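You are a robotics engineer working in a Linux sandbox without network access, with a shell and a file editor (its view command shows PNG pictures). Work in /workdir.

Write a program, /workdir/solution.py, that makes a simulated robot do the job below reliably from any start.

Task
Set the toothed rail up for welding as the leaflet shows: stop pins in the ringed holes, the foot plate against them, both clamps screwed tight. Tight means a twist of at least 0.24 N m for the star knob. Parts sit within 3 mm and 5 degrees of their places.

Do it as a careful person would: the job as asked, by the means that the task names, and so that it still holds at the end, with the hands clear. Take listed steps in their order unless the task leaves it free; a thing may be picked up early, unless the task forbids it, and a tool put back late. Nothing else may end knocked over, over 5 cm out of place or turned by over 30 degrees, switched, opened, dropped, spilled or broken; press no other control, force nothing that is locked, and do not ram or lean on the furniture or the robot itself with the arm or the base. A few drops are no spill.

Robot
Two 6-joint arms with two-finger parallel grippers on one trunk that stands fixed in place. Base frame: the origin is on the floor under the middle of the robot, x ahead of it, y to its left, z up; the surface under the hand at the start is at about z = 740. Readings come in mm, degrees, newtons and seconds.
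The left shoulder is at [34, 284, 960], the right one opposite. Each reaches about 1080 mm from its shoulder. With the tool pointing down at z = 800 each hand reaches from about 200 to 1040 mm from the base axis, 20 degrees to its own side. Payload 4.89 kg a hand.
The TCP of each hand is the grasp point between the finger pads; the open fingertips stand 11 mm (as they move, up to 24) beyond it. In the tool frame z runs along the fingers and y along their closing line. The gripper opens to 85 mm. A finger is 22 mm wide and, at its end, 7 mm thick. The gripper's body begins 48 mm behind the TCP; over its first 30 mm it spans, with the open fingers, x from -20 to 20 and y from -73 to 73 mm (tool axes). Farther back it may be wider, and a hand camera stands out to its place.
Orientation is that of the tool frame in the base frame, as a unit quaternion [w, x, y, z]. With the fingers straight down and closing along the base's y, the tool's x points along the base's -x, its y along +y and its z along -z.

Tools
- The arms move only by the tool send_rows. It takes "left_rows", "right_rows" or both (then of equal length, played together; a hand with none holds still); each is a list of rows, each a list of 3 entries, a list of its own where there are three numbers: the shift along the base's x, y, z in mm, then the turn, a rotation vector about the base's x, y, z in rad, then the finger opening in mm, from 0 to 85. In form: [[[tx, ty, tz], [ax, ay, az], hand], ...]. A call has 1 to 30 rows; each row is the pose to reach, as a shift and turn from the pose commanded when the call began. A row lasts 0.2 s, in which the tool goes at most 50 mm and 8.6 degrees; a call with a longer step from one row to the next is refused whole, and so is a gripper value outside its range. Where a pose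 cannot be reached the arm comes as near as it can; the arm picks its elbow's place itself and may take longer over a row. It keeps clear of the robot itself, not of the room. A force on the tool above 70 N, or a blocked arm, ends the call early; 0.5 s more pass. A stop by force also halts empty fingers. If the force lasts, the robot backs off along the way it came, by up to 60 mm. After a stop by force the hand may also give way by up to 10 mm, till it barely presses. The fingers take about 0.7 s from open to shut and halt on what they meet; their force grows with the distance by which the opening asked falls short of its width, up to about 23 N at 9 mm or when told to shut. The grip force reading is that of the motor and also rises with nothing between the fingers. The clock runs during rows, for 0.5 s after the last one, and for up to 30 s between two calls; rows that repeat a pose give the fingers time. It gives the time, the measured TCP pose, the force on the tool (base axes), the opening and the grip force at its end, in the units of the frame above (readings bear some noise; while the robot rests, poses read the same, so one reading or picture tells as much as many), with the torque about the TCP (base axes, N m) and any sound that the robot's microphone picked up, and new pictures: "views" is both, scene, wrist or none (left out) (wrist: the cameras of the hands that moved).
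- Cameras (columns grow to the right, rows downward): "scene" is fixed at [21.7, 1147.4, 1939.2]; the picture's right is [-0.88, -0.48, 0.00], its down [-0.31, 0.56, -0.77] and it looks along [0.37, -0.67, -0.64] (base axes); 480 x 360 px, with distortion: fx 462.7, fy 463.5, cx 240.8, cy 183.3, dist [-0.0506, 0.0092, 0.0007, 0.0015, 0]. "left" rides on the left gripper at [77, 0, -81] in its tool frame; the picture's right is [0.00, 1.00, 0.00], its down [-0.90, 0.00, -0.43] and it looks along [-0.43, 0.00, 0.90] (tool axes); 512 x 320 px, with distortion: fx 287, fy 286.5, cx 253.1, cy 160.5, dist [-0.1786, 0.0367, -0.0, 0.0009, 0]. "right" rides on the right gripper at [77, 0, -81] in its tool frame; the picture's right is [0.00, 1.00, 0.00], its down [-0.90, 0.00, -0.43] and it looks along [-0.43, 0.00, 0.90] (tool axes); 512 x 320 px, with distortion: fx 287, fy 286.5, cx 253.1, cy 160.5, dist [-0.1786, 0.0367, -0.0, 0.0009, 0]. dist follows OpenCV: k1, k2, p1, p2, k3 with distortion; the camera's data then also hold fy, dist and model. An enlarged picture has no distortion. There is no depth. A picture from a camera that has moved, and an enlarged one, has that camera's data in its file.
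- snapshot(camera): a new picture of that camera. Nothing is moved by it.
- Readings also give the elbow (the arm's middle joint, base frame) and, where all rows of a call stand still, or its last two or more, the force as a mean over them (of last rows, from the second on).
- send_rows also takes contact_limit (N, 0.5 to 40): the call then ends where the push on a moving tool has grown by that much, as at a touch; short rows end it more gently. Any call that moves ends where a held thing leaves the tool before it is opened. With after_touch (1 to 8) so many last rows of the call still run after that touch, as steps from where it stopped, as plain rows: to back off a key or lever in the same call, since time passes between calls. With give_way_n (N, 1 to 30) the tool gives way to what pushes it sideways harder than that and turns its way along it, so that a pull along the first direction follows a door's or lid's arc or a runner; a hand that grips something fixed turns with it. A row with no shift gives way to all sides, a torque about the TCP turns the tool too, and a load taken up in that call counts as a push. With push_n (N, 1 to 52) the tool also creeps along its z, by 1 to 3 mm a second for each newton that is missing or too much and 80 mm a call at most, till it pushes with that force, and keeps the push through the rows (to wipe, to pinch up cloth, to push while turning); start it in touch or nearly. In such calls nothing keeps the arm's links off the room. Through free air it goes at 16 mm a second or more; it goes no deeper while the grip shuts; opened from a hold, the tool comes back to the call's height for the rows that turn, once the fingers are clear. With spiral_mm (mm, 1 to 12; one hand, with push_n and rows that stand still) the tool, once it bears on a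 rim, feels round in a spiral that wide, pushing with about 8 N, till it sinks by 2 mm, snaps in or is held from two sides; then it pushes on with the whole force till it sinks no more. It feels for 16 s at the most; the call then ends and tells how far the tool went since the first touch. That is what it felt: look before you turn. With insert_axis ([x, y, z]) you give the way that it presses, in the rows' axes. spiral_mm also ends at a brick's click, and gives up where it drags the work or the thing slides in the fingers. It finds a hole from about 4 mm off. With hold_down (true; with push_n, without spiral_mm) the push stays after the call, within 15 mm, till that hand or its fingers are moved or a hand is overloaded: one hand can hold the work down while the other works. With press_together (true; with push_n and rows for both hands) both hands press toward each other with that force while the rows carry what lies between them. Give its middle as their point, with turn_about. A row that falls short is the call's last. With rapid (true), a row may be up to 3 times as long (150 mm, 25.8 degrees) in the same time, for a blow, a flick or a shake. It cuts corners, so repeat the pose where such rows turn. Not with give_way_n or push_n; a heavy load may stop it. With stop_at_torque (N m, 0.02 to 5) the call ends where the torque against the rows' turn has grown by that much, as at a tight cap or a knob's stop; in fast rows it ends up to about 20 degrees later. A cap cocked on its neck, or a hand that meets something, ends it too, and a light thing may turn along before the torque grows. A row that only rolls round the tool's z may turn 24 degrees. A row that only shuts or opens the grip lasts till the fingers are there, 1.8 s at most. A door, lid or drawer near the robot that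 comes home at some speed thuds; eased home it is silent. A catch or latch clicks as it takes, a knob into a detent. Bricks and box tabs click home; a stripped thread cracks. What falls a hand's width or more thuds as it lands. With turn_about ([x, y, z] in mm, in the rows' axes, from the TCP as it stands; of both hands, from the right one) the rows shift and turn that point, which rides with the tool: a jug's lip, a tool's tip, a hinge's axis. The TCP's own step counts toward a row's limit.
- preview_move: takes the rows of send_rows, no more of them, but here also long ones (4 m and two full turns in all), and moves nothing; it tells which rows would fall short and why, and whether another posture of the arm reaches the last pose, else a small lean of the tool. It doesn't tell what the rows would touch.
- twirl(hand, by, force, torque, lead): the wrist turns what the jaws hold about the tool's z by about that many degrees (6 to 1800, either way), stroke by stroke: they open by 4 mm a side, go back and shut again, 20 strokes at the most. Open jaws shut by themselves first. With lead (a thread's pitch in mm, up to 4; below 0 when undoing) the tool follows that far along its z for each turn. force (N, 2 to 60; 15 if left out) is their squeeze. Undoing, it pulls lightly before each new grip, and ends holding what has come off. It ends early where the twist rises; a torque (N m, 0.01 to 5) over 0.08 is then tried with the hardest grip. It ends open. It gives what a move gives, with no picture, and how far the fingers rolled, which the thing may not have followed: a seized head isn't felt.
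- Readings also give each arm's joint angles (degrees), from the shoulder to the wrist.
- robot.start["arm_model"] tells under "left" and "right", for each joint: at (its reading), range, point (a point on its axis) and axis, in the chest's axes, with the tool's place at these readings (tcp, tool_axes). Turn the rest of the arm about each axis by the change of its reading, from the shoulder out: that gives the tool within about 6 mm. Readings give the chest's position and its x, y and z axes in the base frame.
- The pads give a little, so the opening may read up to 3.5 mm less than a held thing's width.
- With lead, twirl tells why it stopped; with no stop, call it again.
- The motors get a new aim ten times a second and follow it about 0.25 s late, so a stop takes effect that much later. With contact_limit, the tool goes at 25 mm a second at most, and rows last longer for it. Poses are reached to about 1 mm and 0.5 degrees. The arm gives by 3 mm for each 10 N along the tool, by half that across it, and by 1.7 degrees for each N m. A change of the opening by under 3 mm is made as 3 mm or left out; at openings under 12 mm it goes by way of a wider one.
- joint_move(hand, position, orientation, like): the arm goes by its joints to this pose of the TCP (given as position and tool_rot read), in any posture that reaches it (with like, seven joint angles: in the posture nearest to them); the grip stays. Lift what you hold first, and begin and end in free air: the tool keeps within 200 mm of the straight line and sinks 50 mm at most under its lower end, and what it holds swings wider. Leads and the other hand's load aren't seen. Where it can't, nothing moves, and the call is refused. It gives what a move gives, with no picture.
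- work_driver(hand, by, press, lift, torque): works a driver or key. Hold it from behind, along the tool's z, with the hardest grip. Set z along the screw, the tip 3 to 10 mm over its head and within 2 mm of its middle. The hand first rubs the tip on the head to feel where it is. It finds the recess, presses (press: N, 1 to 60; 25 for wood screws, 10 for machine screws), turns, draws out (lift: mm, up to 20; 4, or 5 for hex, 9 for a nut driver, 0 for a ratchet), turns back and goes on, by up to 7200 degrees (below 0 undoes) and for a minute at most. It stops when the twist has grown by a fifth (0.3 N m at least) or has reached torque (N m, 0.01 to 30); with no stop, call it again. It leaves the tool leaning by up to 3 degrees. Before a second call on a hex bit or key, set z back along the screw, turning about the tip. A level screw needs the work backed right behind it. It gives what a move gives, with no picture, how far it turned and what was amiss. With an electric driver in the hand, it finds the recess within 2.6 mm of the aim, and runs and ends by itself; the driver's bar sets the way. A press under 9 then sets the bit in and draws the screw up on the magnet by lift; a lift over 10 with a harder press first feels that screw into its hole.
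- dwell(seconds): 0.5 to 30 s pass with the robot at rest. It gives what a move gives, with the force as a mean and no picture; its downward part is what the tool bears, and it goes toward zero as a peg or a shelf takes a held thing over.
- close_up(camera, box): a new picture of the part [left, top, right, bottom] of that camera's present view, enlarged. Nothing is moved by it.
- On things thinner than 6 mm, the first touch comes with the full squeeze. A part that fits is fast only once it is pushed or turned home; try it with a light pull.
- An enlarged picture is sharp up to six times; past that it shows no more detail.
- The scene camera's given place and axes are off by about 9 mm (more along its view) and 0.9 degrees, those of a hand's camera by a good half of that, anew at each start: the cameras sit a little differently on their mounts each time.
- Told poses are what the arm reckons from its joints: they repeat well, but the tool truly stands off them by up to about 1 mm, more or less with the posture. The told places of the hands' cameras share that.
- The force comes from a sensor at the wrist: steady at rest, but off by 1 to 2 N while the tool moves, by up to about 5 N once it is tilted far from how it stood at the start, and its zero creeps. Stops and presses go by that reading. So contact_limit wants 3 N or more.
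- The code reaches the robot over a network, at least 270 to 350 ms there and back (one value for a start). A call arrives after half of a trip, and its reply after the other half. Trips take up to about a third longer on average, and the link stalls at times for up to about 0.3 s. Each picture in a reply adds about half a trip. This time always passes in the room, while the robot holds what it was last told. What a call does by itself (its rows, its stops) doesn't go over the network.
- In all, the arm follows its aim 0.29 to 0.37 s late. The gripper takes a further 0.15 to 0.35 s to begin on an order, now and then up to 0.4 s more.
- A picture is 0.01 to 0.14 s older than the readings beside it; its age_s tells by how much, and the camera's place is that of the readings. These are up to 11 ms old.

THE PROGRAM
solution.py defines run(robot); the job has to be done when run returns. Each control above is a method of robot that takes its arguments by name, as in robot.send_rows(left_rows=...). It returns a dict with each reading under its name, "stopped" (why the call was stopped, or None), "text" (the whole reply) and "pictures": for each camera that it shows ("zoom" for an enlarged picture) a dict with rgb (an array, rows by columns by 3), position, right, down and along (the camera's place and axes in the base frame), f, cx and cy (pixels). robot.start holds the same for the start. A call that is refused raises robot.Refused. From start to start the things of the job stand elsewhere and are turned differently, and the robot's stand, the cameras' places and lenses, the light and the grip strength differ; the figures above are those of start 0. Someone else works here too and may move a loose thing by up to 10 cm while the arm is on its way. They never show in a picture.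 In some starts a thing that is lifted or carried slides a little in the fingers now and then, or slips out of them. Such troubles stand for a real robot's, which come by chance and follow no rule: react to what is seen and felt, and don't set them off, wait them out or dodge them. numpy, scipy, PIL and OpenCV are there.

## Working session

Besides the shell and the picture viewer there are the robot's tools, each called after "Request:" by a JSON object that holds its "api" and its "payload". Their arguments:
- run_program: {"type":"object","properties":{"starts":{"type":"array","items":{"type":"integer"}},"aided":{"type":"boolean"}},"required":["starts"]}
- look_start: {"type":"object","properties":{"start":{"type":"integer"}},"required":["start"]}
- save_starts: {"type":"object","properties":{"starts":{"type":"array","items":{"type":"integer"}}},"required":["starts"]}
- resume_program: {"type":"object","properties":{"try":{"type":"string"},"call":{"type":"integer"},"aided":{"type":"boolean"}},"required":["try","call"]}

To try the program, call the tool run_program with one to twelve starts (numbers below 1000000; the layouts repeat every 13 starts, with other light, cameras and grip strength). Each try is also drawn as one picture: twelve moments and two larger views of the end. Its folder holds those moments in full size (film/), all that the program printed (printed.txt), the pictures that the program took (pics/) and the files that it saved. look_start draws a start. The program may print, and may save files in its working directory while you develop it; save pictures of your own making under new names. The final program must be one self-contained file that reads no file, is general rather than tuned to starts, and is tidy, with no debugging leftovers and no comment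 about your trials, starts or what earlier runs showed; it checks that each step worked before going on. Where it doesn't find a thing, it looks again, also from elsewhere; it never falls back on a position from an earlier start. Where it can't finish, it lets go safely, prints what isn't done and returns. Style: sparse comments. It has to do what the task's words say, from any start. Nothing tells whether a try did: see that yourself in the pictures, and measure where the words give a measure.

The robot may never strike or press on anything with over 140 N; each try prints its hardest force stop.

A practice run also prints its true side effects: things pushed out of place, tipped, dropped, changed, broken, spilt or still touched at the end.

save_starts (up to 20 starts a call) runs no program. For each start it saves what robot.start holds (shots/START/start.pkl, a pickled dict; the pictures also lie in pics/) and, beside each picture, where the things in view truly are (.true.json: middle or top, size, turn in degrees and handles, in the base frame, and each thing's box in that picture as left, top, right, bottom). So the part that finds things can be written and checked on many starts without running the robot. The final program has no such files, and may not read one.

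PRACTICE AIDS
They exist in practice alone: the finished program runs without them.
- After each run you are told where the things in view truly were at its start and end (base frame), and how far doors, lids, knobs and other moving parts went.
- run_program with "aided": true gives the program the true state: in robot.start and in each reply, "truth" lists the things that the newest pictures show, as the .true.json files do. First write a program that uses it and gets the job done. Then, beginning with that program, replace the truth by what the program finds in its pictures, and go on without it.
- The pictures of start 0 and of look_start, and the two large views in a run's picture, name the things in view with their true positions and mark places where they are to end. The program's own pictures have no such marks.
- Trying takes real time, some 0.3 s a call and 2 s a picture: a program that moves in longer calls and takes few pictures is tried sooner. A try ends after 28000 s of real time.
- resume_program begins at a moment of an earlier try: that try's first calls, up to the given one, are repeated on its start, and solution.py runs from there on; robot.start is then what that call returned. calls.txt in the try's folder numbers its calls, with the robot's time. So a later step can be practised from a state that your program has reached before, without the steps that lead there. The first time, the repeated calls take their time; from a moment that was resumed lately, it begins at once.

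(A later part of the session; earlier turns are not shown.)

```bash
cd /workdir/dev; ls; wc -l geo.py parts.py arm.py calib.py fitting.py sight.py loose.py plan.py job.py work.py; cat mk.sh mkd.sh; cat d2.py
```

```text
arm.py
base.py
build.py
c1.py
c2.py
c3.py
c4.py
calib.py
d1.py
d2.py
devhead.py
dv.py
e1.py
e2.py
e3.py
fitting.py
geo.py
job.py
job_old.py
loose.py
mk.py
mk.sh
mkd.sh
old17
parts.py
plan.py
show.py
sight.py
solution_014.py
sub.py
t1.py
t10.py
t11.py
t12.py
t13.py
t14.py
t15.py
t2.py
t3.py
t4.py
t5.py
t6.py
t7.py
t8.py
t9.py
tr.sh
viz.py
work.py
work_old.py
  333 geo.py
   64 parts.py
  165 arm.py
   70 calib.py
   49 fitting.py
  132 sight.py
  165 loose.py
  177 plan.py
  301 job.py
  422 work.py
 1878 total
cd /workdir/dev; python3 build.py geo parts arm calib fitting sight loose plan job work "$@" && python3 -c "import ast;ast.parse(open('/workdir/solution.py').read())" && wc -l /workdir/solution.py
case "$*" in *--noscrew*) sed -i 's/^SCREW = True/SCREW = False/' /workdir/solution.py;; esac
python3 -m pyflakes /workdir/solution.py 2>/dev/null | grep -v "undefined name 'log'\|'record'\|'extra'"
# usage: mkd.sh '{RIB: 1}' [--noscrew]
cd /workdir/dev; sh mk.sh $2; grep -v "^from work" d2.py | sed "s/eval(\"VICTIMS\")/$1/" >> /workdir/solution.py
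from work import *  # dev
_VICTIMS = eval("VICTIMS")
_carry = Handler.carry
_rng = [None]
def _drop_carry(self, thing, T):
    arm = self.active
    if _rng[0] is None:
        _rng[0] = np.random.default_rng(int(arm.wide.rgb.sum()) % 100000)
    rng = _rng[0]
    p = _VICTIMS.get(thing.part, 0)
    if rng.random() < p:
        _VICTIMS[thing.part] = 0
        play = arm.play
        def cut(poses, opening=None, **o):
            if len(poses) < 6 or norm(poses[-1][:2, 3] - poses[0][:2, 3]) < 30:
                return play(poses, opening, **o)
            k = rng.integers(0, len(poses))
            poses = poses[:k + 3][:30]
            arm.send(poses, ([0] * k + [thing.width + 8] * 3)[:len(poses)])
            return False
        arm.play = cut
        self.travel(arm, T @ thing.G, held=thing)
        arm.play = play
        arm.grip(thing.width + 8)
        arm.grip(0)
        print('DROP', thing.part.name)
        self.in_hand(thing)
    return _carry(self, thing, T)
Handler.carry = _drop_carry
```

```bash
cd /workdir/dev; cat work.py
```

```text
from job import *  # dev


def sits(part, T, goal):
    """Whether a pose is the goal, near enough. A knob may be screwed down from there."""
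    off = inv(goal) @ T
    return (norm(off[:2, 3]) < 4 and -(10 if part is KNOB else 2.8) < off[2, 3] < 2.8 and angle(off[:3, 2], Z) < 5
            and (part in (PIN, KNOB) or abs(heading(off[:, 0])) < 4))


def levelled(T, height):
    return pose([*T[:2, 3], height], turn(Z, heading(T[:, 0])))


class Handler(Finder):
    """Picks things up and sets them down with the arm in use."""
    SLIDES = (([0.6, 0.4, 0.05, 0.2, 0.4, 0.3], 0), ([0.3, 0.4, 3, 0.2, 4, 0.3], 0.08), ([5, 0.4, 6, 0.2, 9, 0.3], 0.16))

    def take(self, thing, plan, giver=None):
        """Takes a thing from above, or along the fingers out of the other hand."""
        arm, part, grip = self.active, thing.part, plan.grip
        P, others = thing.T @ grip.G, self.neighbours(thing)
        back, sigma = Z, [1, 1, 0.1, 0.1, 0.1, 1]
        if giver:
            back, sigma, others = -P[:3, 2], [1, 1, 1, 0.3, 0.3, 0.3], [(fingers(round(giver.width)), giver.T)]
            there = self.travel(arm, pose(120 * back) @ P, plan.open_to_take) and arm.move(pose(45 * back) @ P, pace=15)
        else:
            there = self.travel(arm, pose(35 * back) @ P, plan.open_to_take)
        if not there:
            raise Miss('the way to it was blocked')
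        shot = arm.look(thing.centre, part.radius + 12)
        T, quality = fit(part, thing.T, [shot], sigma, others)
        log('take', part.name, 'off', untwist(T @ inv(thing.T) @ pose(thing.centre)) - np.r_[thing.centre, 0, 0, 0], 'q %.2f' % quality, shot.id, level=1 if giver else 2)  # dev
        if quality < (0.2 if part is KNOB else 0.3):
            raise Miss('it has been moved')
        thing.T, P = T, T @ grip.G
        arm.move(pose(20 * back) @ P, pace=5, contact_limit=5)
        arm.move(P, pace=4, contact_limit=5)
        if back @ (arm.T - P)[:3, 3] > 2.5:
            raise Miss('the fingers met something')
        arm.grip(0)
        if not max(grip.width - 4, 2.5) < arm.width < grip.width + 2:
            raise Miss('the fingers missed it')
        slide = untwist(inv(P) @ arm.look(thing.centre, part.radius + 8, free=False).tool)
        thing.G, thing.width, thing.in_holder = grip.G @ twist(slide * (1, 0, 1, 0, 1, 0)), grip.width, False

    def holds(self, thing):
        return thing.G is not None and self.active.width > max(thing.width - 4, 2.5)

    def in_hand(self, thing, free=True):
        """Measures how a thing sits in the fingers."""
        arm, part = self.active, thing.part
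        thing.T = arm.T @ inv(thing.G)
        if not self.holds(thing):
            raise Miss('it slipped out of the fingers')
        shot = arm.look(thing.centre, min(part.radius + 8, 60), free)
        pads, before = shot.tool @ pose((tip(thing.width) - 8) * Z), shot.tool @ inv(thing.G)

        def fitted(T, sigma, crosswise=False):
            return fit(part, T, [shot], sigma, self.neighbours(thing), pads, crosswise)

        fits = [(T, quality - doubt) for sigma, doubt in self.SLIDES for T, quality in [fitted(before, sigma)]]
        T = max(fits, key=lambda f: f[1])[0]
        sure = fitted(T, [0.6, 0, 0.4, 0, 0.5, 0], True)[1] if part in PLATES else 1
        if sure < 0.4:
            far, quality = max((fitted(pads @ pose(out * Z, turn(Y, pitch)) @ inv(pads) @ before, [1.5, 0, 3, 0, 4, 0], True)
                                for out in (11, 22) for pitch in (-12, 0, 12)), key=lambda f: f[1])
            log('unsure', part.name, '%.2f %.2f' % (sure, quality), untwist(inv(pads) @ far @ inv(before) @ pads), shot.id, level=2)  # dev
            if quality > max(sure + 0.2, 0.45):
                T = far
        change = untwist(inv(pads) @ T @ inv(before) @ pads)  # dev
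        log('in hand', part.name, change, np.array([f[1] for f in fits] + [sure]), arm.width, shot.id, level=1 if np.abs(change).max() > 5 or fits[0][1] < 0.25 and part is not KNOB else 2)  # dev
        thing.T, thing.G = T, inv(T) @ shot.tool

    def carry(self, thing, T):
        """Brings a held thing to a pose in free air, making up for slides; False if it doesn't get there."""
        for _ in range(4):
            self.travel(self.active, T @ thing.G, held=thing)
            self.in_hand(thing)
            if np.abs(untwist(inv(T) @ thing.T)).max() < 3:
                return True
        return False

    def feel_stud(self, knob, goal):
        """Touches the stud's end with the rim of a held knob's hub; gives the goal at the height that was felt."""
        arm = self.active
        beside = pose(5 * arm.T[:3, 1]) @ goal @ knob.G
        arm.move(pose(9 * Z) @ beside, pace=5, contact_limit=8)
        if arm.move(pose(-6 * Z) @ beside, pace=2, contact_limit=4):
            raise Miss('the stud was not felt')
        end = (arm.look(knob.centre, 30, False).tool @ inv(knob.G))[2, 3] - self.F[2, 3]
        log('stud felt at %.2f' % end, level=2)  # dev
        arm.shift(3 * Z)
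        return pose((end - STUD_TOP) * Z) @ goal

    def seat(self, thing, goal, depth, tries):
        """Lowers a held thing to a goal, the last `depth` mm by feel; False if it stays above it."""
        arm = self.active
        if not self.carry(thing, pose((depth + 8) * Z) @ goal):
            return False
        if thing.part is KNOB and tries > 1:
            goal = self.feel_stud(thing, goal)
        spots = np.random.default_rng(0).normal(0, (0.8, 0.8, 0), (400, 3))
        odds, aim, height = np.ones(len(spots)), np.zeros(3), depth + 1
        for attempt in range(tries):
            arm.move(pose(aim + (height + 2) * Z) @ goal @ thing.G, pace=5, contact_limit=8)
            arm.move(pose(aim - 2 * Z) @ goal @ thing.G, pace=2, contact_limit=4)
            self.in_hand(thing, False)
            if thing.part is PIN and tries > 1 and thing.T[2, 3] > goal[2, 3] + 2:
                log('spiral from', untwist(inv(goal) @ thing.T), level=2)  # dev
                arm.send([arm.T] * 3, 0, push_n=8, spiral_mm=3, insert_axis=[0, 0, -1])
                self.in_hand(thing, False)
            miss = thing.T[:3, 3] - goal[:3, 3]
            log('seat', thing.part.name, attempt, untwist(inv(goal) @ thing.T), level=2 if attempt < 3 else 1)  # dev
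            if miss[2] < (1 if thing.part is KNOB else 2.2):
                return True
            # The opening is less likely to lie where the thing has just been stopped; the next aim is the likeliest spot.
            odds *= 1 - 0.8 * np.exp(-norm((spots - miss)[:, :2], axis=1) ** 2 / 0.5)
            aim = spots[np.argmax(np.exp(-norm(spots[:, None] - spots, axis=2) ** 2 / 0.5) @ odds)]
            height = miss[2]
            if attempt + 1 < tries:
                arm.shift(2 * Z)
        return False

    def let_go(self, thing, opening):
        self.active.grip(opening)
        thing.G = None
        self.active.shift(40 * Z, pace=12)

    def hand_over(self, thing, first, second):
        def withdraw(arm, opening):
            arm.grip(opening)
            arm.move(arm.T @ pose(-100 * Z), pace=15)
            self.park(arm)
            self.active = self.other(arm)

        if not self.carry(thing, first.goal):
            raise Miss('it could not be held out to the other hand')
        self.active = second.arm
        try:
            self.take(thing, second, first.arm)
        except Miss:
            withdraw(second.arm, second.open_to_take)
            raise
        withdraw(first.arm, first.open_to_leave)
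        self.in_hand(thing)

    def put_back(self, thing, place, opening):
        """After a miss: sets the thing down if it is still held, and takes the hand away."""
        with contextlib.suppress(Miss):
            if self.holds(thing) and not self.seat(thing, place, 18, 6 if thing.part in PLATES else 1):
                self.active.shift(-100 * Z, pace=4, contact_limit=4)
        self.let_go(thing, max(opening, self.active.width))
        self.lose(thing)

    def choose(self, thing, goals, facing):
        """A plan for each hand that is to hold the thing on its way to a goal, or to a better place to take it from."""
        relief, arm = self.relief(thing), self.arm_for(thing.part, thing.centre)
        planners = [Planner(a, thing.part, relief) for a in (arm, self.other(arm))]
        for planner in planners:
            plan = planner.direct(thing.T, goals, facing) or planner.by_stages(thing.T, goals, facing)
            if plan:
                return [plan]
        for giver, taker in (planners, planners[::-1]):
            plans = giver.hand_over(taker, thing.T, goals, facing)
            if plans:
                return plans
        self.lose(thing)
        raise Miss('there is no way to take it as it lies')

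    def bring(self, part, goals, depth, then=None, facing=None):
        """One try at bringing a loose part to one of the goals. Gives the thing if it got there."""
        thing = self.find(part, goals[0])
        thing.goal = next((goal for goal in goals if sits(part, thing.T, goal)), None)
        if thing.goal is not None:
            log('ALREADY there', part.name)  # dev
            return thing
        plans, origin = self.choose(thing, goals, facing), thing.T
        plan, final = plans[0], any(plans[-1].goal is goal for goal in goals)
        for p in plans: log('plan', part.name, final, p.arm.name, '%.1f' % p.cost, untwist(p.grip.G), p.grip.width, p[4:], level=2 if p.cost < 2 and final else 1)  # dev
        self.use(plan.arm)
        try:
            self.take(thing, plan)
            plan.arm.shift(30 * Z, pace=10)
            self.in_hand(thing)
            if plans[1:]:
                self.hand_over(thing, *plans)
                plan = plans[1]
                origin = resting(part, rest(), heading(plan.goal[:, 0]), self.floor(thing.centre))
            if not final:
                self.seat(thing, plan.goal, 3, 1)
            elif not self.seat(thing, plan.goal, depth, 12):
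                raise Miss('it does not go in')
            elif then:
                then(thing)
        except Miss as e:  # dev
            log('  LOST', e, thing.centre.round(), 'from', put(origin, part.middle).round(), self.active.look().id)  # dev
            self.put_back(thing, origin, plan.open_to_take)  # dev
            raise  # dev
        except Exception:
            self.put_back(thing, origin, plan.open_to_take)
            raise
        self.let_go(thing, plan.open_to_leave)
        if not final:
            thing.T, thing.measured = plan.goal, False
            return None
        thing.T = thing.goal = plan.goal
        if part is not KNOB:
            self.confirm(thing)
        return thing

    def measure(self, thing):
        """Measures a thing that has been placed; False if it isn't seen there."""
        part, others = thing.part, self.neighbours(thing)
        for azimuths, spread in (((45, -45), 1), ((100, -100), 3)):
            shots = [self.view(thing.centre, part.radius + 10, slant, [a]) for slant, a in zip((0, 30, 30), (0, *azimuths))]
            T, quality = fit(part, thing.T, shots, spread * np.array([2, 2, 1, 1, 1, 1.5]), others, thing.T)
            log('checked', part.name, untwist(inv(thing.goal) @ T), 'q %.2f' % quality, [s.id for s in shots], level=2 if quality > 0.5 else 1)  # dev
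            if quality > 0.35:
                level = levelled(T, thing.goal[2, 3])
                thing.T = fit(part, level, shots[:1], [1, 1, 0, 0, 0, 1], others)[0] if sits(part, T, level) else T
                log('  level', untwist(inv(thing.goal) @ thing.T), level=2)  # dev
                return True
        return False

    def confirm(self, thing):
        """Makes sure that a placed thing sits at its goal; if not, it counts as lost and its step is done again."""
        if not (self.measure(thing) and sits(thing.part, thing.T, thing.goal)):
            self.lose(thing)
            raise Miss(f'the {thing.part.name} is not in its place')


class Job(Handler):
    """The leaflet's steps. Each makes one try; it gives the thing that it placed, or whether it worked."""
    STROKE = 60

    def placed(self, part, near=None):
        found = [t for t in self.things if t.part is part and t.goal is not None]
        return min(found, key=lambda t: 0 if near is None else norm(t.centre - put(self.F, near)), default=None)

    def on_foot(self, thing):
        return levelled(thing.T, self.F[2, 3] + 8)

    def set_pin(self, ring):
        return self.bring(PIN, [self.F @ pose(ring, turn(Z, a)) for a in range(0, 360, 15)], 14)

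    def set_foot(self):
        if self.missing(TOOTHED):
            self.read_holder()
        return self.bring(FOOT, [self.F @ pose(FOOT_PLACE + (1.2, -1.2, 0))], 25, self.push_home)

    def push_home(self, thing):
        """Slides the foot plate, held itself or by the toothed plate, against the pins."""
        arm, R = self.active, self.F[:3, :3]
        gap = R.T @ (put(self.F, FOOT_PLACE) - (arm.T @ inv(thing.G))[:3, 3])
        arm.shift(0.5 * Z)
        for axis, toward in ((0, -1), (1, 1)):
            arm.shift(R[:, axis] * (gap[axis] + 2.2 * toward), pace=1, contact_limit=12)
        log('pushed', gap, arm.force, level=2)  # dev

    def gap(self):
        """The widest gap between the foot plate and a pin."""
        foot = self.placed(FOOT)
        if not self.measure(foot):
            self.lose(foot)
            raise Miss('the foot plate is not in its place')
        P = put(inv(self.on_foot(foot)), put(self.F, RINGS))
        log('gap', np.array([-P[0, 0] - 100, P[1, 1] - 25, P[2, 1] - 25]) - 12, untwist(inv(self.F) @ foot.T), level=2)  # dev
        return max(-P[0, 0] - 100, P[1, 1] - 25, P[2, 1] - 25) - 12

    def close_gap(self):
        """Makes sure that the foot plate touches all three pins."""
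        arm, handle = self.use(self.left), self.placed(TOOTHED) or self.placed(FOOT)
        for allowed in (0.6, 0.9, 1.5):
            if self.gap() < allowed:
                return True
            log('GAP')  # dev
            self.measure(handle)
            plan = Planner(arm, handle.part, self.relief(handle)).direct(handle.T, [handle.T])
            if plan:
                try:
                    self.take(handle, plan)
                    self.push_home(handle)
                finally:
                    self.let_go(handle, plan.open_to_take)
        raise Miss('the foot plate stands off the pins')

    def set_toothed(self):
        self.close_gap()
        return self.bring(TOOTHED, [self.on_foot(self.placed(FOOT))], 7)

    def set_end(self):
        self.close_gap()
        return self.bring(END, [self.on_foot(self.placed(FOOT)) @ pose((89.5, 0, 0), turn(Z, a)) for a in (90, -90)], 44)

    def set_rib(self, x):
        self.use(self.left)
        toothed = self.placed(TOOTHED)
        self.confirm(toothed)
        return self.bring(RIB, [self.on_foot(toothed) @ pose((x, 0, 0), turn(Z, a)) for a in (90, -90)], 54)

    def set_clamp(self, stud):
        return self.bring(CLAMP, [self.F @ pose(stud, turn(Z, 90))], 22)

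    def check_rail(self):
        self.close_gap()
        for thing in [t for t in self.things if t.part in PLATES]:
            self.confirm(thing)
        return True

    def over_stud(self, stud, yaw):
        return pose(put(self.F, stud) + (33 + tip(35)) * Z, turn(Z, yaw) @ DOWN)

    def freest_stroke(self, stud):
        """The tool's yaw at which a stroke round a stud begins, so that the open fingers keep clearest of the work."""
        relief = self.relief(*[t for t in self.things if t.part in (KNOB, STUD)])
        yaws = np.arange(-120, 121, 5)
        crowded = [(relief.gaps(put(self.over_stud(stud, a), hand_points(44))) < 0.7) @ np.array([100, 3, 1]) for a in yaws]
        n = self.STROKE // 5
        costs = np.convolve(crowded, np.ones(n + 1), 'valid') + np.abs(yaws[n:] - self.STROKE / 2) / 100
        log('stroke', yaws[n + np.argmin(costs)], costs.min(), level=2)  # dev
        return yaws[n + np.argmin(costs)]

    def roll(self, degrees, step, **options):
        """Turns the shut hand clockwise, as seen from above."""
        angles = np.linspace(0, degrees, int(np.ceil(degrees / step)) + 1)[1:]
        self.active.send([self.active.T @ pose(R=turn(Z, a)) for a in angles], 0, **options)

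    def swept(self, yaw):
        return wrap(yaw - heading((self.active.T[:3, :3] @ DOWN)[:, 0]))

    def regrip(self, back):
        """Opens, turns back and takes the knob anew."""
        arm = self.active
        poses = [arm.T @ pose(R=turn(Z, a)) for a in np.linspace(0, -back, int(abs(back) / 21) + 2)]
        arm.send(poses + poses[-1:], [44] * len(poses) + [0])
        if not 31 < arm.width < 41:
            raise Miss('the knob came off its stud')

    def tighten(self, yaw, idle, torque, steps):
        """Turns on in small steps till the twist stays over `torque`."""
        twists = [0, 0]
        for _ in range(steps):
            if self.swept(yaw) > self.STROKE + 3:
                self.regrip(self.STROKE)
            self.roll(2 if twists[-1] > torque - 0.06 else 4, 4)
            twists.append(self.active.torque[2] - idle)
            if np.median(twists[-3:]) > torque:
                log('twists', np.array(twists[2:]), self.active.width, level=2)  # dev
                return True
        log('NOT TIGHT', np.array(twists[2:]))  # dev
        return False

    def set_knob(self, stud):
        def start_thread(_):
            self.active.shift(-Z)
            self.roll(self.STROKE, 8)

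        clamp = self.placed(CLAMP, stud)
        if KNOB not in self.lost or norm((self.lost[KNOB].centre - clamp.centre)[:2]) > 40:
            self.confirm(clamp)
        yaw = self.freest_stroke(stud)
        goals = [pose(put(self.F, stud) + 28.3 * Z, turn(Z, yaw + a)) for a in range(0, 360, 60)]
        return self.bring(KNOB, goals, 2, start_thread, turn(Z, yaw) @ DOWN)

    def screw(self, stud):
        """Screws a knob down stroke by stroke, and then tight."""
        if not SCREW: return True  # dev
        arm, knob, yaw = self.use(self.right), self.placed(KNOB, stud), self.freest_stroke(stud)
        try:
            if not (self.travel(arm, pose(30 * Z) @ self.over_stud(stud, yaw), 47)
                    and arm.move(self.over_stud(stud, yaw), pace=4, contact_limit=6)):
                raise Miss('the fingers did not get round the knob')
            idle = arm.torque[2]
            for strokes in range(60):
                self.regrip(self.swept(yaw))
                self.roll(self.STROKE, 12, stop_at_torque=0.1)
                log('stroke', strokes, self.swept(yaw), arm.torque[2] - idle, arm.force, arm.width, level=2)  # dev
                if (arm.stop or arm.torque[2] - idle > 0.16) and self.tighten(yaw, idle, 0.38, 20):
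                    self.regrip(8)
                    if self.tighten(yaw, idle, 0.3, 8):
                        log('tight after', strokes, '%.2f' % (arm.torque[2] - idle))  # dev
                        return True
            raise Miss('the thread does not take')
        except Miss:
            self.lose(knob)
            raise
        finally:
            self.let_go(knob, 44)

    def steps(self):
        steps = {'finding the fixture and the parts': (self.set_up,)}
        steps.update({f'stop pin {k + 1}': (self.set_pin, ring) for k, ring in enumerate(RINGS)})
        steps.update({'foot plate': (self.set_foot,), 'toothed plate': (self.set_toothed,), 'end plate': (self.set_end,),
                      'rib 1': (self.set_rib, -47), 'rib 2': (self.set_rib, 23), 'foot plate against the pins': (self.close_gap,)})
        steps.update({f'clamp {k + 1}': (self.set_clamp, stud) for k, stud in enumerate(STUDS)})
        steps['checking the rail'] = (self.check_rail,)
        for k, stud in enumerate(STUDS):
            steps.update({f'star knob {k + 1}': (self.set_knob, stud), f'tightening knob {k + 1}': (self.screw, stud)})
        return steps


def run(robot):
    job = Job(robot)
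    steps, results, tries = job.steps(), {}, collections.Counter()

    def undone():
        return [name for name in steps if results.get(name) is not True and results.get(name) not in job.things]

    try:
        while undone():
            name = undone()[0]
            tries[name] += 1
            if tries[name] > 8:
                raise GiveUp(f'{name} went wrong again and again')
            try:
                results[name] = steps[name][0](*steps[name][1:])
            except (Miss, robot.Refused) as trouble:
                print(f'{name}: {trouble}; trying again.')
    except GiveUp as trouble:
        print(f'Stopped: {trouble}. Not done: {", ".join(undone())}.')
    job.park(job.active)
```

```bash
cd /workdir/dev; cat job.py
```

```text
from plan import *  # dev


class Thing:
    """A part at pose T. While it is held, G is the tool's pose in its frame; once placed, it has a goal."""

    def __init__(self, part, T, measured):
        self.part, self.T, self.measured = part, T, measured
        self.G = self.width = self.goal = None
        self.in_holder = False

    @property
    def centre(self):
        return put(self.T, self.part.middle)


class Bench:
    """What is known of the table, and how to move over it and look at it."""
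    CALIBRATION_VIEWS = ((0, 22, 270), (-60, -10, 230), (-120, -8, 270), (0, -12, 210), (120, -8, 240), (60, 0, 280))
    SURVEY_VIEWS = ((190, 150, 5), (130, 330, 0), (-50, 330, -12))

    def __init__(self, robot):
        self.left, self.right = Arm(robot, 'left'), Arm(robot, 'right')
        self.F, self.things, self.active, self.lost = None, [], None, {}
        _J.append(self)  # dev

    @property
    def table(self):
        return self.F[2, 3] - FIXTURE_HEIGHT

    def other(self, arm):
        return self.left if arm is self.right else self.right

    def add(self, part, T, measured=True):
        self.things.append(Thing(part, T, measured))
        return self.things[-1]

    def lose(self, thing):
        self.things.remove(thing)
        self.lost[thing.part] = thing

    def loose(self, part):
        return [t for t in self.things if t.part is part and t.goal is None]

    def missing(self, part):
        return COUNTS[part] - sum(t.part is part for t in self.things)

    def items(self, *but):
        return [(t.part, t.T) for t in self.things if t not in but]

    def neighbours(self, thing):
        return [(t.part, t.T) for t in self.things if t is not thing and norm(t.centre - thing.centre) < 150 + t.part.radius]

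    def relief(self, *but):
        return Relief(self.items(*but), self.table)

    def floor(self, at):
        on_fixture = np.all(np.abs(put(inv(self.F), at)[:2]) < (150, 100))
        return np.r_[at[:2], self.F[2, 3] if on_fixture else self.table]

    def park(self, arm):
        self.travel(arm, pose([480, 450 * arm.side, 1060], DOWN))

    def use(self, arm):
        if self.active is not arm:
            self.park(self.other(arm))
        self.active = arm
        return arm

    def travel(self, arm, T, opening=None, held=None, relief=None):
        """Goes to a pose over everything in the way; False if it didn't get there."""
        if not self.things:
            return arm.move(T, opening)
        relief = relief or self.relief(held)
        hand = np.vstack([hand_points(round(w))[::3] for w in {arm.width, opening or arm.width}])
        bodies = [(hand, 20)] + ([(put(inv(held.G), held.part.skin[::5]), max(20, 0.4 * held.part.radius))] if held else [])
        way, degrees = arm.path(arm.T, T)
        length = norm(T[:3, 3] - arm.T[:3, 3]) + 3 * degrees
        shares = np.linspace(0, 1, int(length / 12) + 2)
        need = np.array([max(max(0, gap - relief.gaps(P)[2], self.table + 42 - P[:, 2].min())
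                             for points, gap in bodies for P in [put(way(s), points)]) for s in shares])
        lift = (need - 0.6 * length * np.abs(shares[:, None] - shares)).max(1)
        start = arm.T
        poses = [pose(np.interp(s, shares, lift) * Z) @ way(s) for s in arm.shares(start, T, 32)]
        return ((lift[0] < 2 or arm.move(pose(lift[0] * Z) @ start)) and arm.play(poses, opening)
                and (lift[-1] < 0.1 or arm.move(T, pace=5, contact_limit=8)))

    def view(self, at, radius, slant=0.0, azimuths=(0,), distance=None):
        """A picture of a point, looking about `slant` degrees from the vertical toward one of the azimuths."""
        arm, relief, distance = self.active, self.relief(), distance or 190 + 0.6 * radius
        wanted = np.array([turn(Z, a) @ turn(Y, -slant) @ -Z for a in azimuths])
        options = []
        for yaw, pitch, above, more in itertools.product(range(-150, 151, 30), range(-12, 40, 6), (12, 0), (0, 50)):
            T = arm.aim(at, distance + more, yaw, pitch, above)
            sight = unit(at - put(T, MOUNT[:3, 3]))
            hidden = relief.gaps(at - np.arange(30, 120, 3)[:, None] * sight)[0] < 5
            options.append((angle(wanted, sight).min() + abs(yaw) / 30 + abs(pitch) / 10 + more / 8 + 15 * hidden, T))
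        usable = (T for _, T in sorted(options, key=lambda o: o[0])
                  if relief.gaps(put(T, hand_points(85)))[2] > 25 and arm.joints(T) is not None and arm.reaches([T]))
        for T in itertools.islice(usable, 3):
            if self.travel(arm, T, 85, relief=relief):
                return arm.look(at, radius)
        raise Miss('there is no place to look from')

    def views(self, at, radius, distance=None):
        """Pictures of a point from above and from three sides."""
        return [self.view(at, radius, slant, [azimuth], distance) for slant, azimuth in ((40, 75), (0, 0), (40, 0), (40, -75))]

    def calibrate(self, arm):
        """Finds the camera's mounting error and ties the arm's frame to the fixture."""
        self.use(arm)
        F = self.F
        for x, y in ((690, 0), (600, 0), (780, 0), (690, 150), (690, -150)):
            if F is None:
                arm.move(arm.aim(np.array([x, y, TABLE_Z + FIXTURE_HEIGHT]), 400, 0, -10))
                F = fixture_from_rings(ring_centres(arm.look(), TABLE_Z + FIXTURE_HEIGHT))
        if F is None:
            raise GiveUp('the fixture with its three ringed holes was not found')
        for aside in (0, 20, -20):
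            shots = []
            for yaw, pitch, distance in self.CALIBRATION_VIEWS:
                arm.move(arm.aim(put(F, [-45, 0, 0]), distance, yaw + aside, pitch))
                shots.append(arm.look())
            found = calibrate(shots, F)
            if found:
                break
        else:
            raise GiveUp(f'the {arm.name} camera could not be calibrated on the fixture')
        F = found[1]
        arm.move(pose(put(F, [0, -50, tip(12) + 8]), DOWN), 12)
        if not arm.shift(-16 * Z, pace=2, contact_limit=4):
            F[2, 3] = arm.look(free=False).tool[2, 3] - tip(arm.width)
            found = calibrate(shots, F, True) or found
        arm.shift(100 * Z, opening=85)
        arm.fix, F = found
        if self.F is None:
            self.F = pose(F[:3, 3], turn(Z, heading(F[:, 0])))
        arm.base = self.F @ inv(F)
        arm.T = arm.base @ arm.T
        for shot in shots:
            shot.correct(arm.fix, arm.base)
        arm.table = table_colour(shots, self.F)

    def survey(self, arm):
        """Wide pictures of one side of the table."""
        self.use(arm)
        shots = []
        for x, y, pitch in self.SURVEY_VIEWS:
            self.travel(arm, arm.aim(np.array([self.F[0, 3] + x, self.F[1, 3] + y * arm.side, self.table]), 400, 0, pitch), 85)
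            shots.append(arm.look())
        return shots


class Finder(Bench):
    """Finds the parts and measures how they lie."""

    def lookalikes(self, part, *but):
        """The known things whose colour could be taken for this part's."""
        return [(p, T) for p, T in self.items(*but) if p is LEAFLET or p.family == part.family]

    def note(self, part, shots):
        """Adds the missing parts of a kind where wide pictures seem to show them."""
        known = self.lookalikes(part)
        found = [f for shot in shots for f in spot(part, shot, known, self.F)]
        return [self.add(part, T, False) for T in distinct(part, found, 0.3 if part is BATTEN else 0.52)[:self.missing(part)]]

    def set_up(self):
        self.calibrate(self.left)
        shots = self.survey(self.left)
        self.calibrate(self.right)
        shots += self.survey(self.right)
        self.add(FIXTURE, self.F)
        for stud in STUDS:
            self.add(STUD, self.F @ pose(stud))
        leaflet = find_leaflet(shots, self.F)
        if leaflet is not None:
            self.add(LEAFLET, leaflet)
        for part in (HOLDER, BLOCK, BATTEN, PIN, CLAMP, FOOT, KNOB):
            self.note(part, shots)
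        for foot in self.loose(FOOT):
            self.add(STAND, pose([*foot.centre[:2], self.table + 12], foot.T[:3, :3]))
        for t in self.things[3:]: log('seen', t.part.name, t.centre, level=2)  # dev
        return True

    def arm_for(self, part, at):
        across = at[1] - np.clip(self.F[1, 3], -40, 40)
        return self.left if across > (-150 if part.colour == 'steel' else 150) else self.right

    def examine(self, thing):
        """Measures a thing that rests on the table from two sides; False if it isn't where it was thought to be."""
        part, radius = thing.part, thing.part.radius + 40
        masks = self.lookalikes(part, thing, *[t for t in self.things if t.part is part and not t.measured])
        first = self.view(thing.centre, radius)
        found = guesses(part, first, colour_map(first, part.colour, masks), self.floor(thing.centre), 6)
        if found[0][0] < 0.45:
            log('EXAMINE nothing', part.name, thing.centre, '%.2f' % found[0][0], first.id)  # dev
            return False
        thing.T = found[0][1]
        lengthwise = heading(thing.T[:, 2 if part is PIN else 0])
        round_thing = part is KNOB or part is PIN and abs(thing.T[2, 2]) > 0.7
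        shots = [first, self.view(thing.centre, radius, 42, (0, 60, -60) if round_thing else (lengthwise + 90, lengthwise - 90))]
        images = [colour_map(s, part.colour, masks) for s in shots]
        fits = []
        for _, T in found:
            T, quality = fit(part, T, shots, [2.5, 2.5, 0.5, 0.5, 0.5, 5], self.neighbours(thing))
            fits.append((quality + np.mean([overlap(part, T, s, im)[0] for s, im in zip(shots, images)]), quality, T))
        score, quality, thing.T = max(fits, key=lambda f: f[0])
        log('examined', part.name, untwist(thing.T), np.array([f[:2] for f in fits]).ravel(), [s.id for s in shots], level=2)  # dev
        thing.measured = quality > 0.38 and score > 1.0
        if not thing.measured: log('EXAMINE poor', part.name, thing.centre, '%.2f %.2f' % (score, quality), first.id)  # dev
        return thing.measured

    def read_holder(self):
        """Finds the holder and the plates that stand in its grooves."""
        self.use(self.left)
        for _ in range(2):
            for holder in self.loose(HOLDER) or self.note(HOLDER, self.survey(self.left)):
                across = heading(holder.T[:, 1])
                shots = [self.view(holder.centre, 130, slant, (across, across + 180), 300) for slant in (0, 42)]
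                holder.T, quality = fit(HOLDER, holder.T, shots, [5, 5, 0.5, 0.3, 0.3, 3])
                log('holder', untwist(holder.T), 'q %.2f' % quality, [s.id for s in shots], level=2)  # dev
                if quality > 0.35:
                    return self.read_grooves(holder, shots)
                self.things.remove(holder)

    def read_grooves(self, holder, shots):
        self.things = [t for t in self.things if not t.in_holder]
        image = colour_map(shots[1], 'steel', [(FIXTURE, self.F)])
        for part in PLATES:
            count = self.missing(part)
            found, span = [], 115 - part.hull[:, 0].max()
            plates = [t for t in self.things if t.in_holder]
            for x, y, yaw in itertools.product(np.arange(-span, span + 1, 16), (-32, 32), (0, 180)[:1 + (part is TOOTHED)]):
                T = holder.T @ pose((x, y, 6 - part.hull[:, 2].min()), turn(Z, yaw))
                if count and overlap(part, T, shots[1], image)[0] > 0.05:
                    T, quality = fit(part, T, shots, [5, 0.5, 0.7, 1, 0.5, 0.4], [(t.part, t.T) for t in [holder, *plates]], T)
                    if all(np.any(np.abs(put(inv(t.T), T[:3, 3])[:2]) > (t.part.hull[:, 0].max() + 10, 20)) for t in plates):
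                        found.append((quality, T))
            log('holder', part.name, np.sort([f[0] for f in found])[::-1][:8], level=2)  # dev
            for T in distinct(part, found, 0.4)[:count]:
                self.add(part, T).in_holder = True
                log('  ', untwist(inv(holder.T) @ T), level=2)  # dev

    def weigh(self, part, shots, centre, seeds):
        """How sure it is that a part not yet known lies near a point, and its pose."""
        seeds = [T for T in seeds if norm(put(T, part.middle) - centre) < 30]
        if part is KNOB:
            seeds += [resting(part, rest, yaw, self.floor(centre)) for rest in part.rests + KNOB_TIPPED
                      for yaw in np.arange(0, rest.period, 30)]
        score, T = settle(part, shots, self.items(), self.F, centre, seeds)
        taken = any(norm(t.centre - put(T, part.middle)) < 13 for t in self.things if t.part is part)
        return 0 if taken else score, grounded(part, T, self.floor(put(T, part.middle))[2])

    def candidates(self, part, at, seeds):
        """What looks like a part round a place, first seen in wide pictures and then from near by."""
        self.use(self.arm_for(part, at))
        shots = self.views(self.floor(at) + 10 * Z, 150, 280)
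        centres = [put(T, part.middle) for T in seeds[:1] if norm(put(T, part.middle)[:2] - at[:2]) < 40]
        centres += Cloud(part, shots, self.items(), self.F, at, 220, 4).lumps()[:3]
        if part is KNOB and norm((at - self.F[:3, 3])[:2]) < 250:
            centres += stars(shots, self.items(), self.F)
        log('  search', part.name, at.round(), [s.id for s in shots], np.round(centres).tolist())  # dev
        for centre in centres:
            score, T = self.weigh(part, shots, centre, seeds)
            if score > 0.4:
                centre = put(T, part.middle)
                with contextlib.suppress(Miss):
                    self.use(self.arm_for(part, centre))
                    yield self.weigh(part, self.views(centre, part.radius + 25), centre, [T, *seeds])

    def search(self, part, near, seeds):
        """Looks for a part that may lie anyhow, first about a point and then all over the table."""
        places = [self.F[:3, 3] + (x, y, 0) for x in (-100, 120) for y in (-380, -130, 130, 380)]
        best = 0.45, None
        for at in [near, *sorted(places, key=lambda p: norm(p - near))]:
            with contextlib.suppress(Miss):
                for found in self.candidates(part, at, seeds):
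                    log('  found', '%.2f' % found[0], put(found[1], part.middle).round(1), 'tilt %.0f' % angle(found[1][:3, 2], Z))  # dev
                    if found[0] > (0.55 if part is KNOB else 0.65):
                        return self.add(part, found[1])
                    best = max(best, found, key=lambda f: f[0])
        if best[1] is None:
            raise GiveUp(f'no loose {part.name} was found')
        return self.add(part, best[1])

    def find(self, part, goal):
        """A loose part of this kind with its pose measured; one that was lost comes first."""
        lost = self.lost.pop(part, None)
        if part in PLATES and (lost.in_holder if lost else not self.loose(part)):
            self.read_holder()
        if lost and self.missing(part):
            return self.search(part, lost.centre, [goal, lost.T])
        if not self.loose(part):
            return self.search(part, (self.loose(HOLDER)[0].centre if part in PLATES and self.loose(HOLDER) else goal[:3, 3]), [goal])
        thing = min(self.loose(part), key=lambda t: norm(t.centre - goal[:3, 3]))
        self.use(self.arm_for(part, thing.centre))
        with contextlib.suppress(Miss):
            if thing.measured or self.examine(thing):
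                return thing
        self.things.remove(thing)
        return self.search(part, thing.centre, [goal])
```

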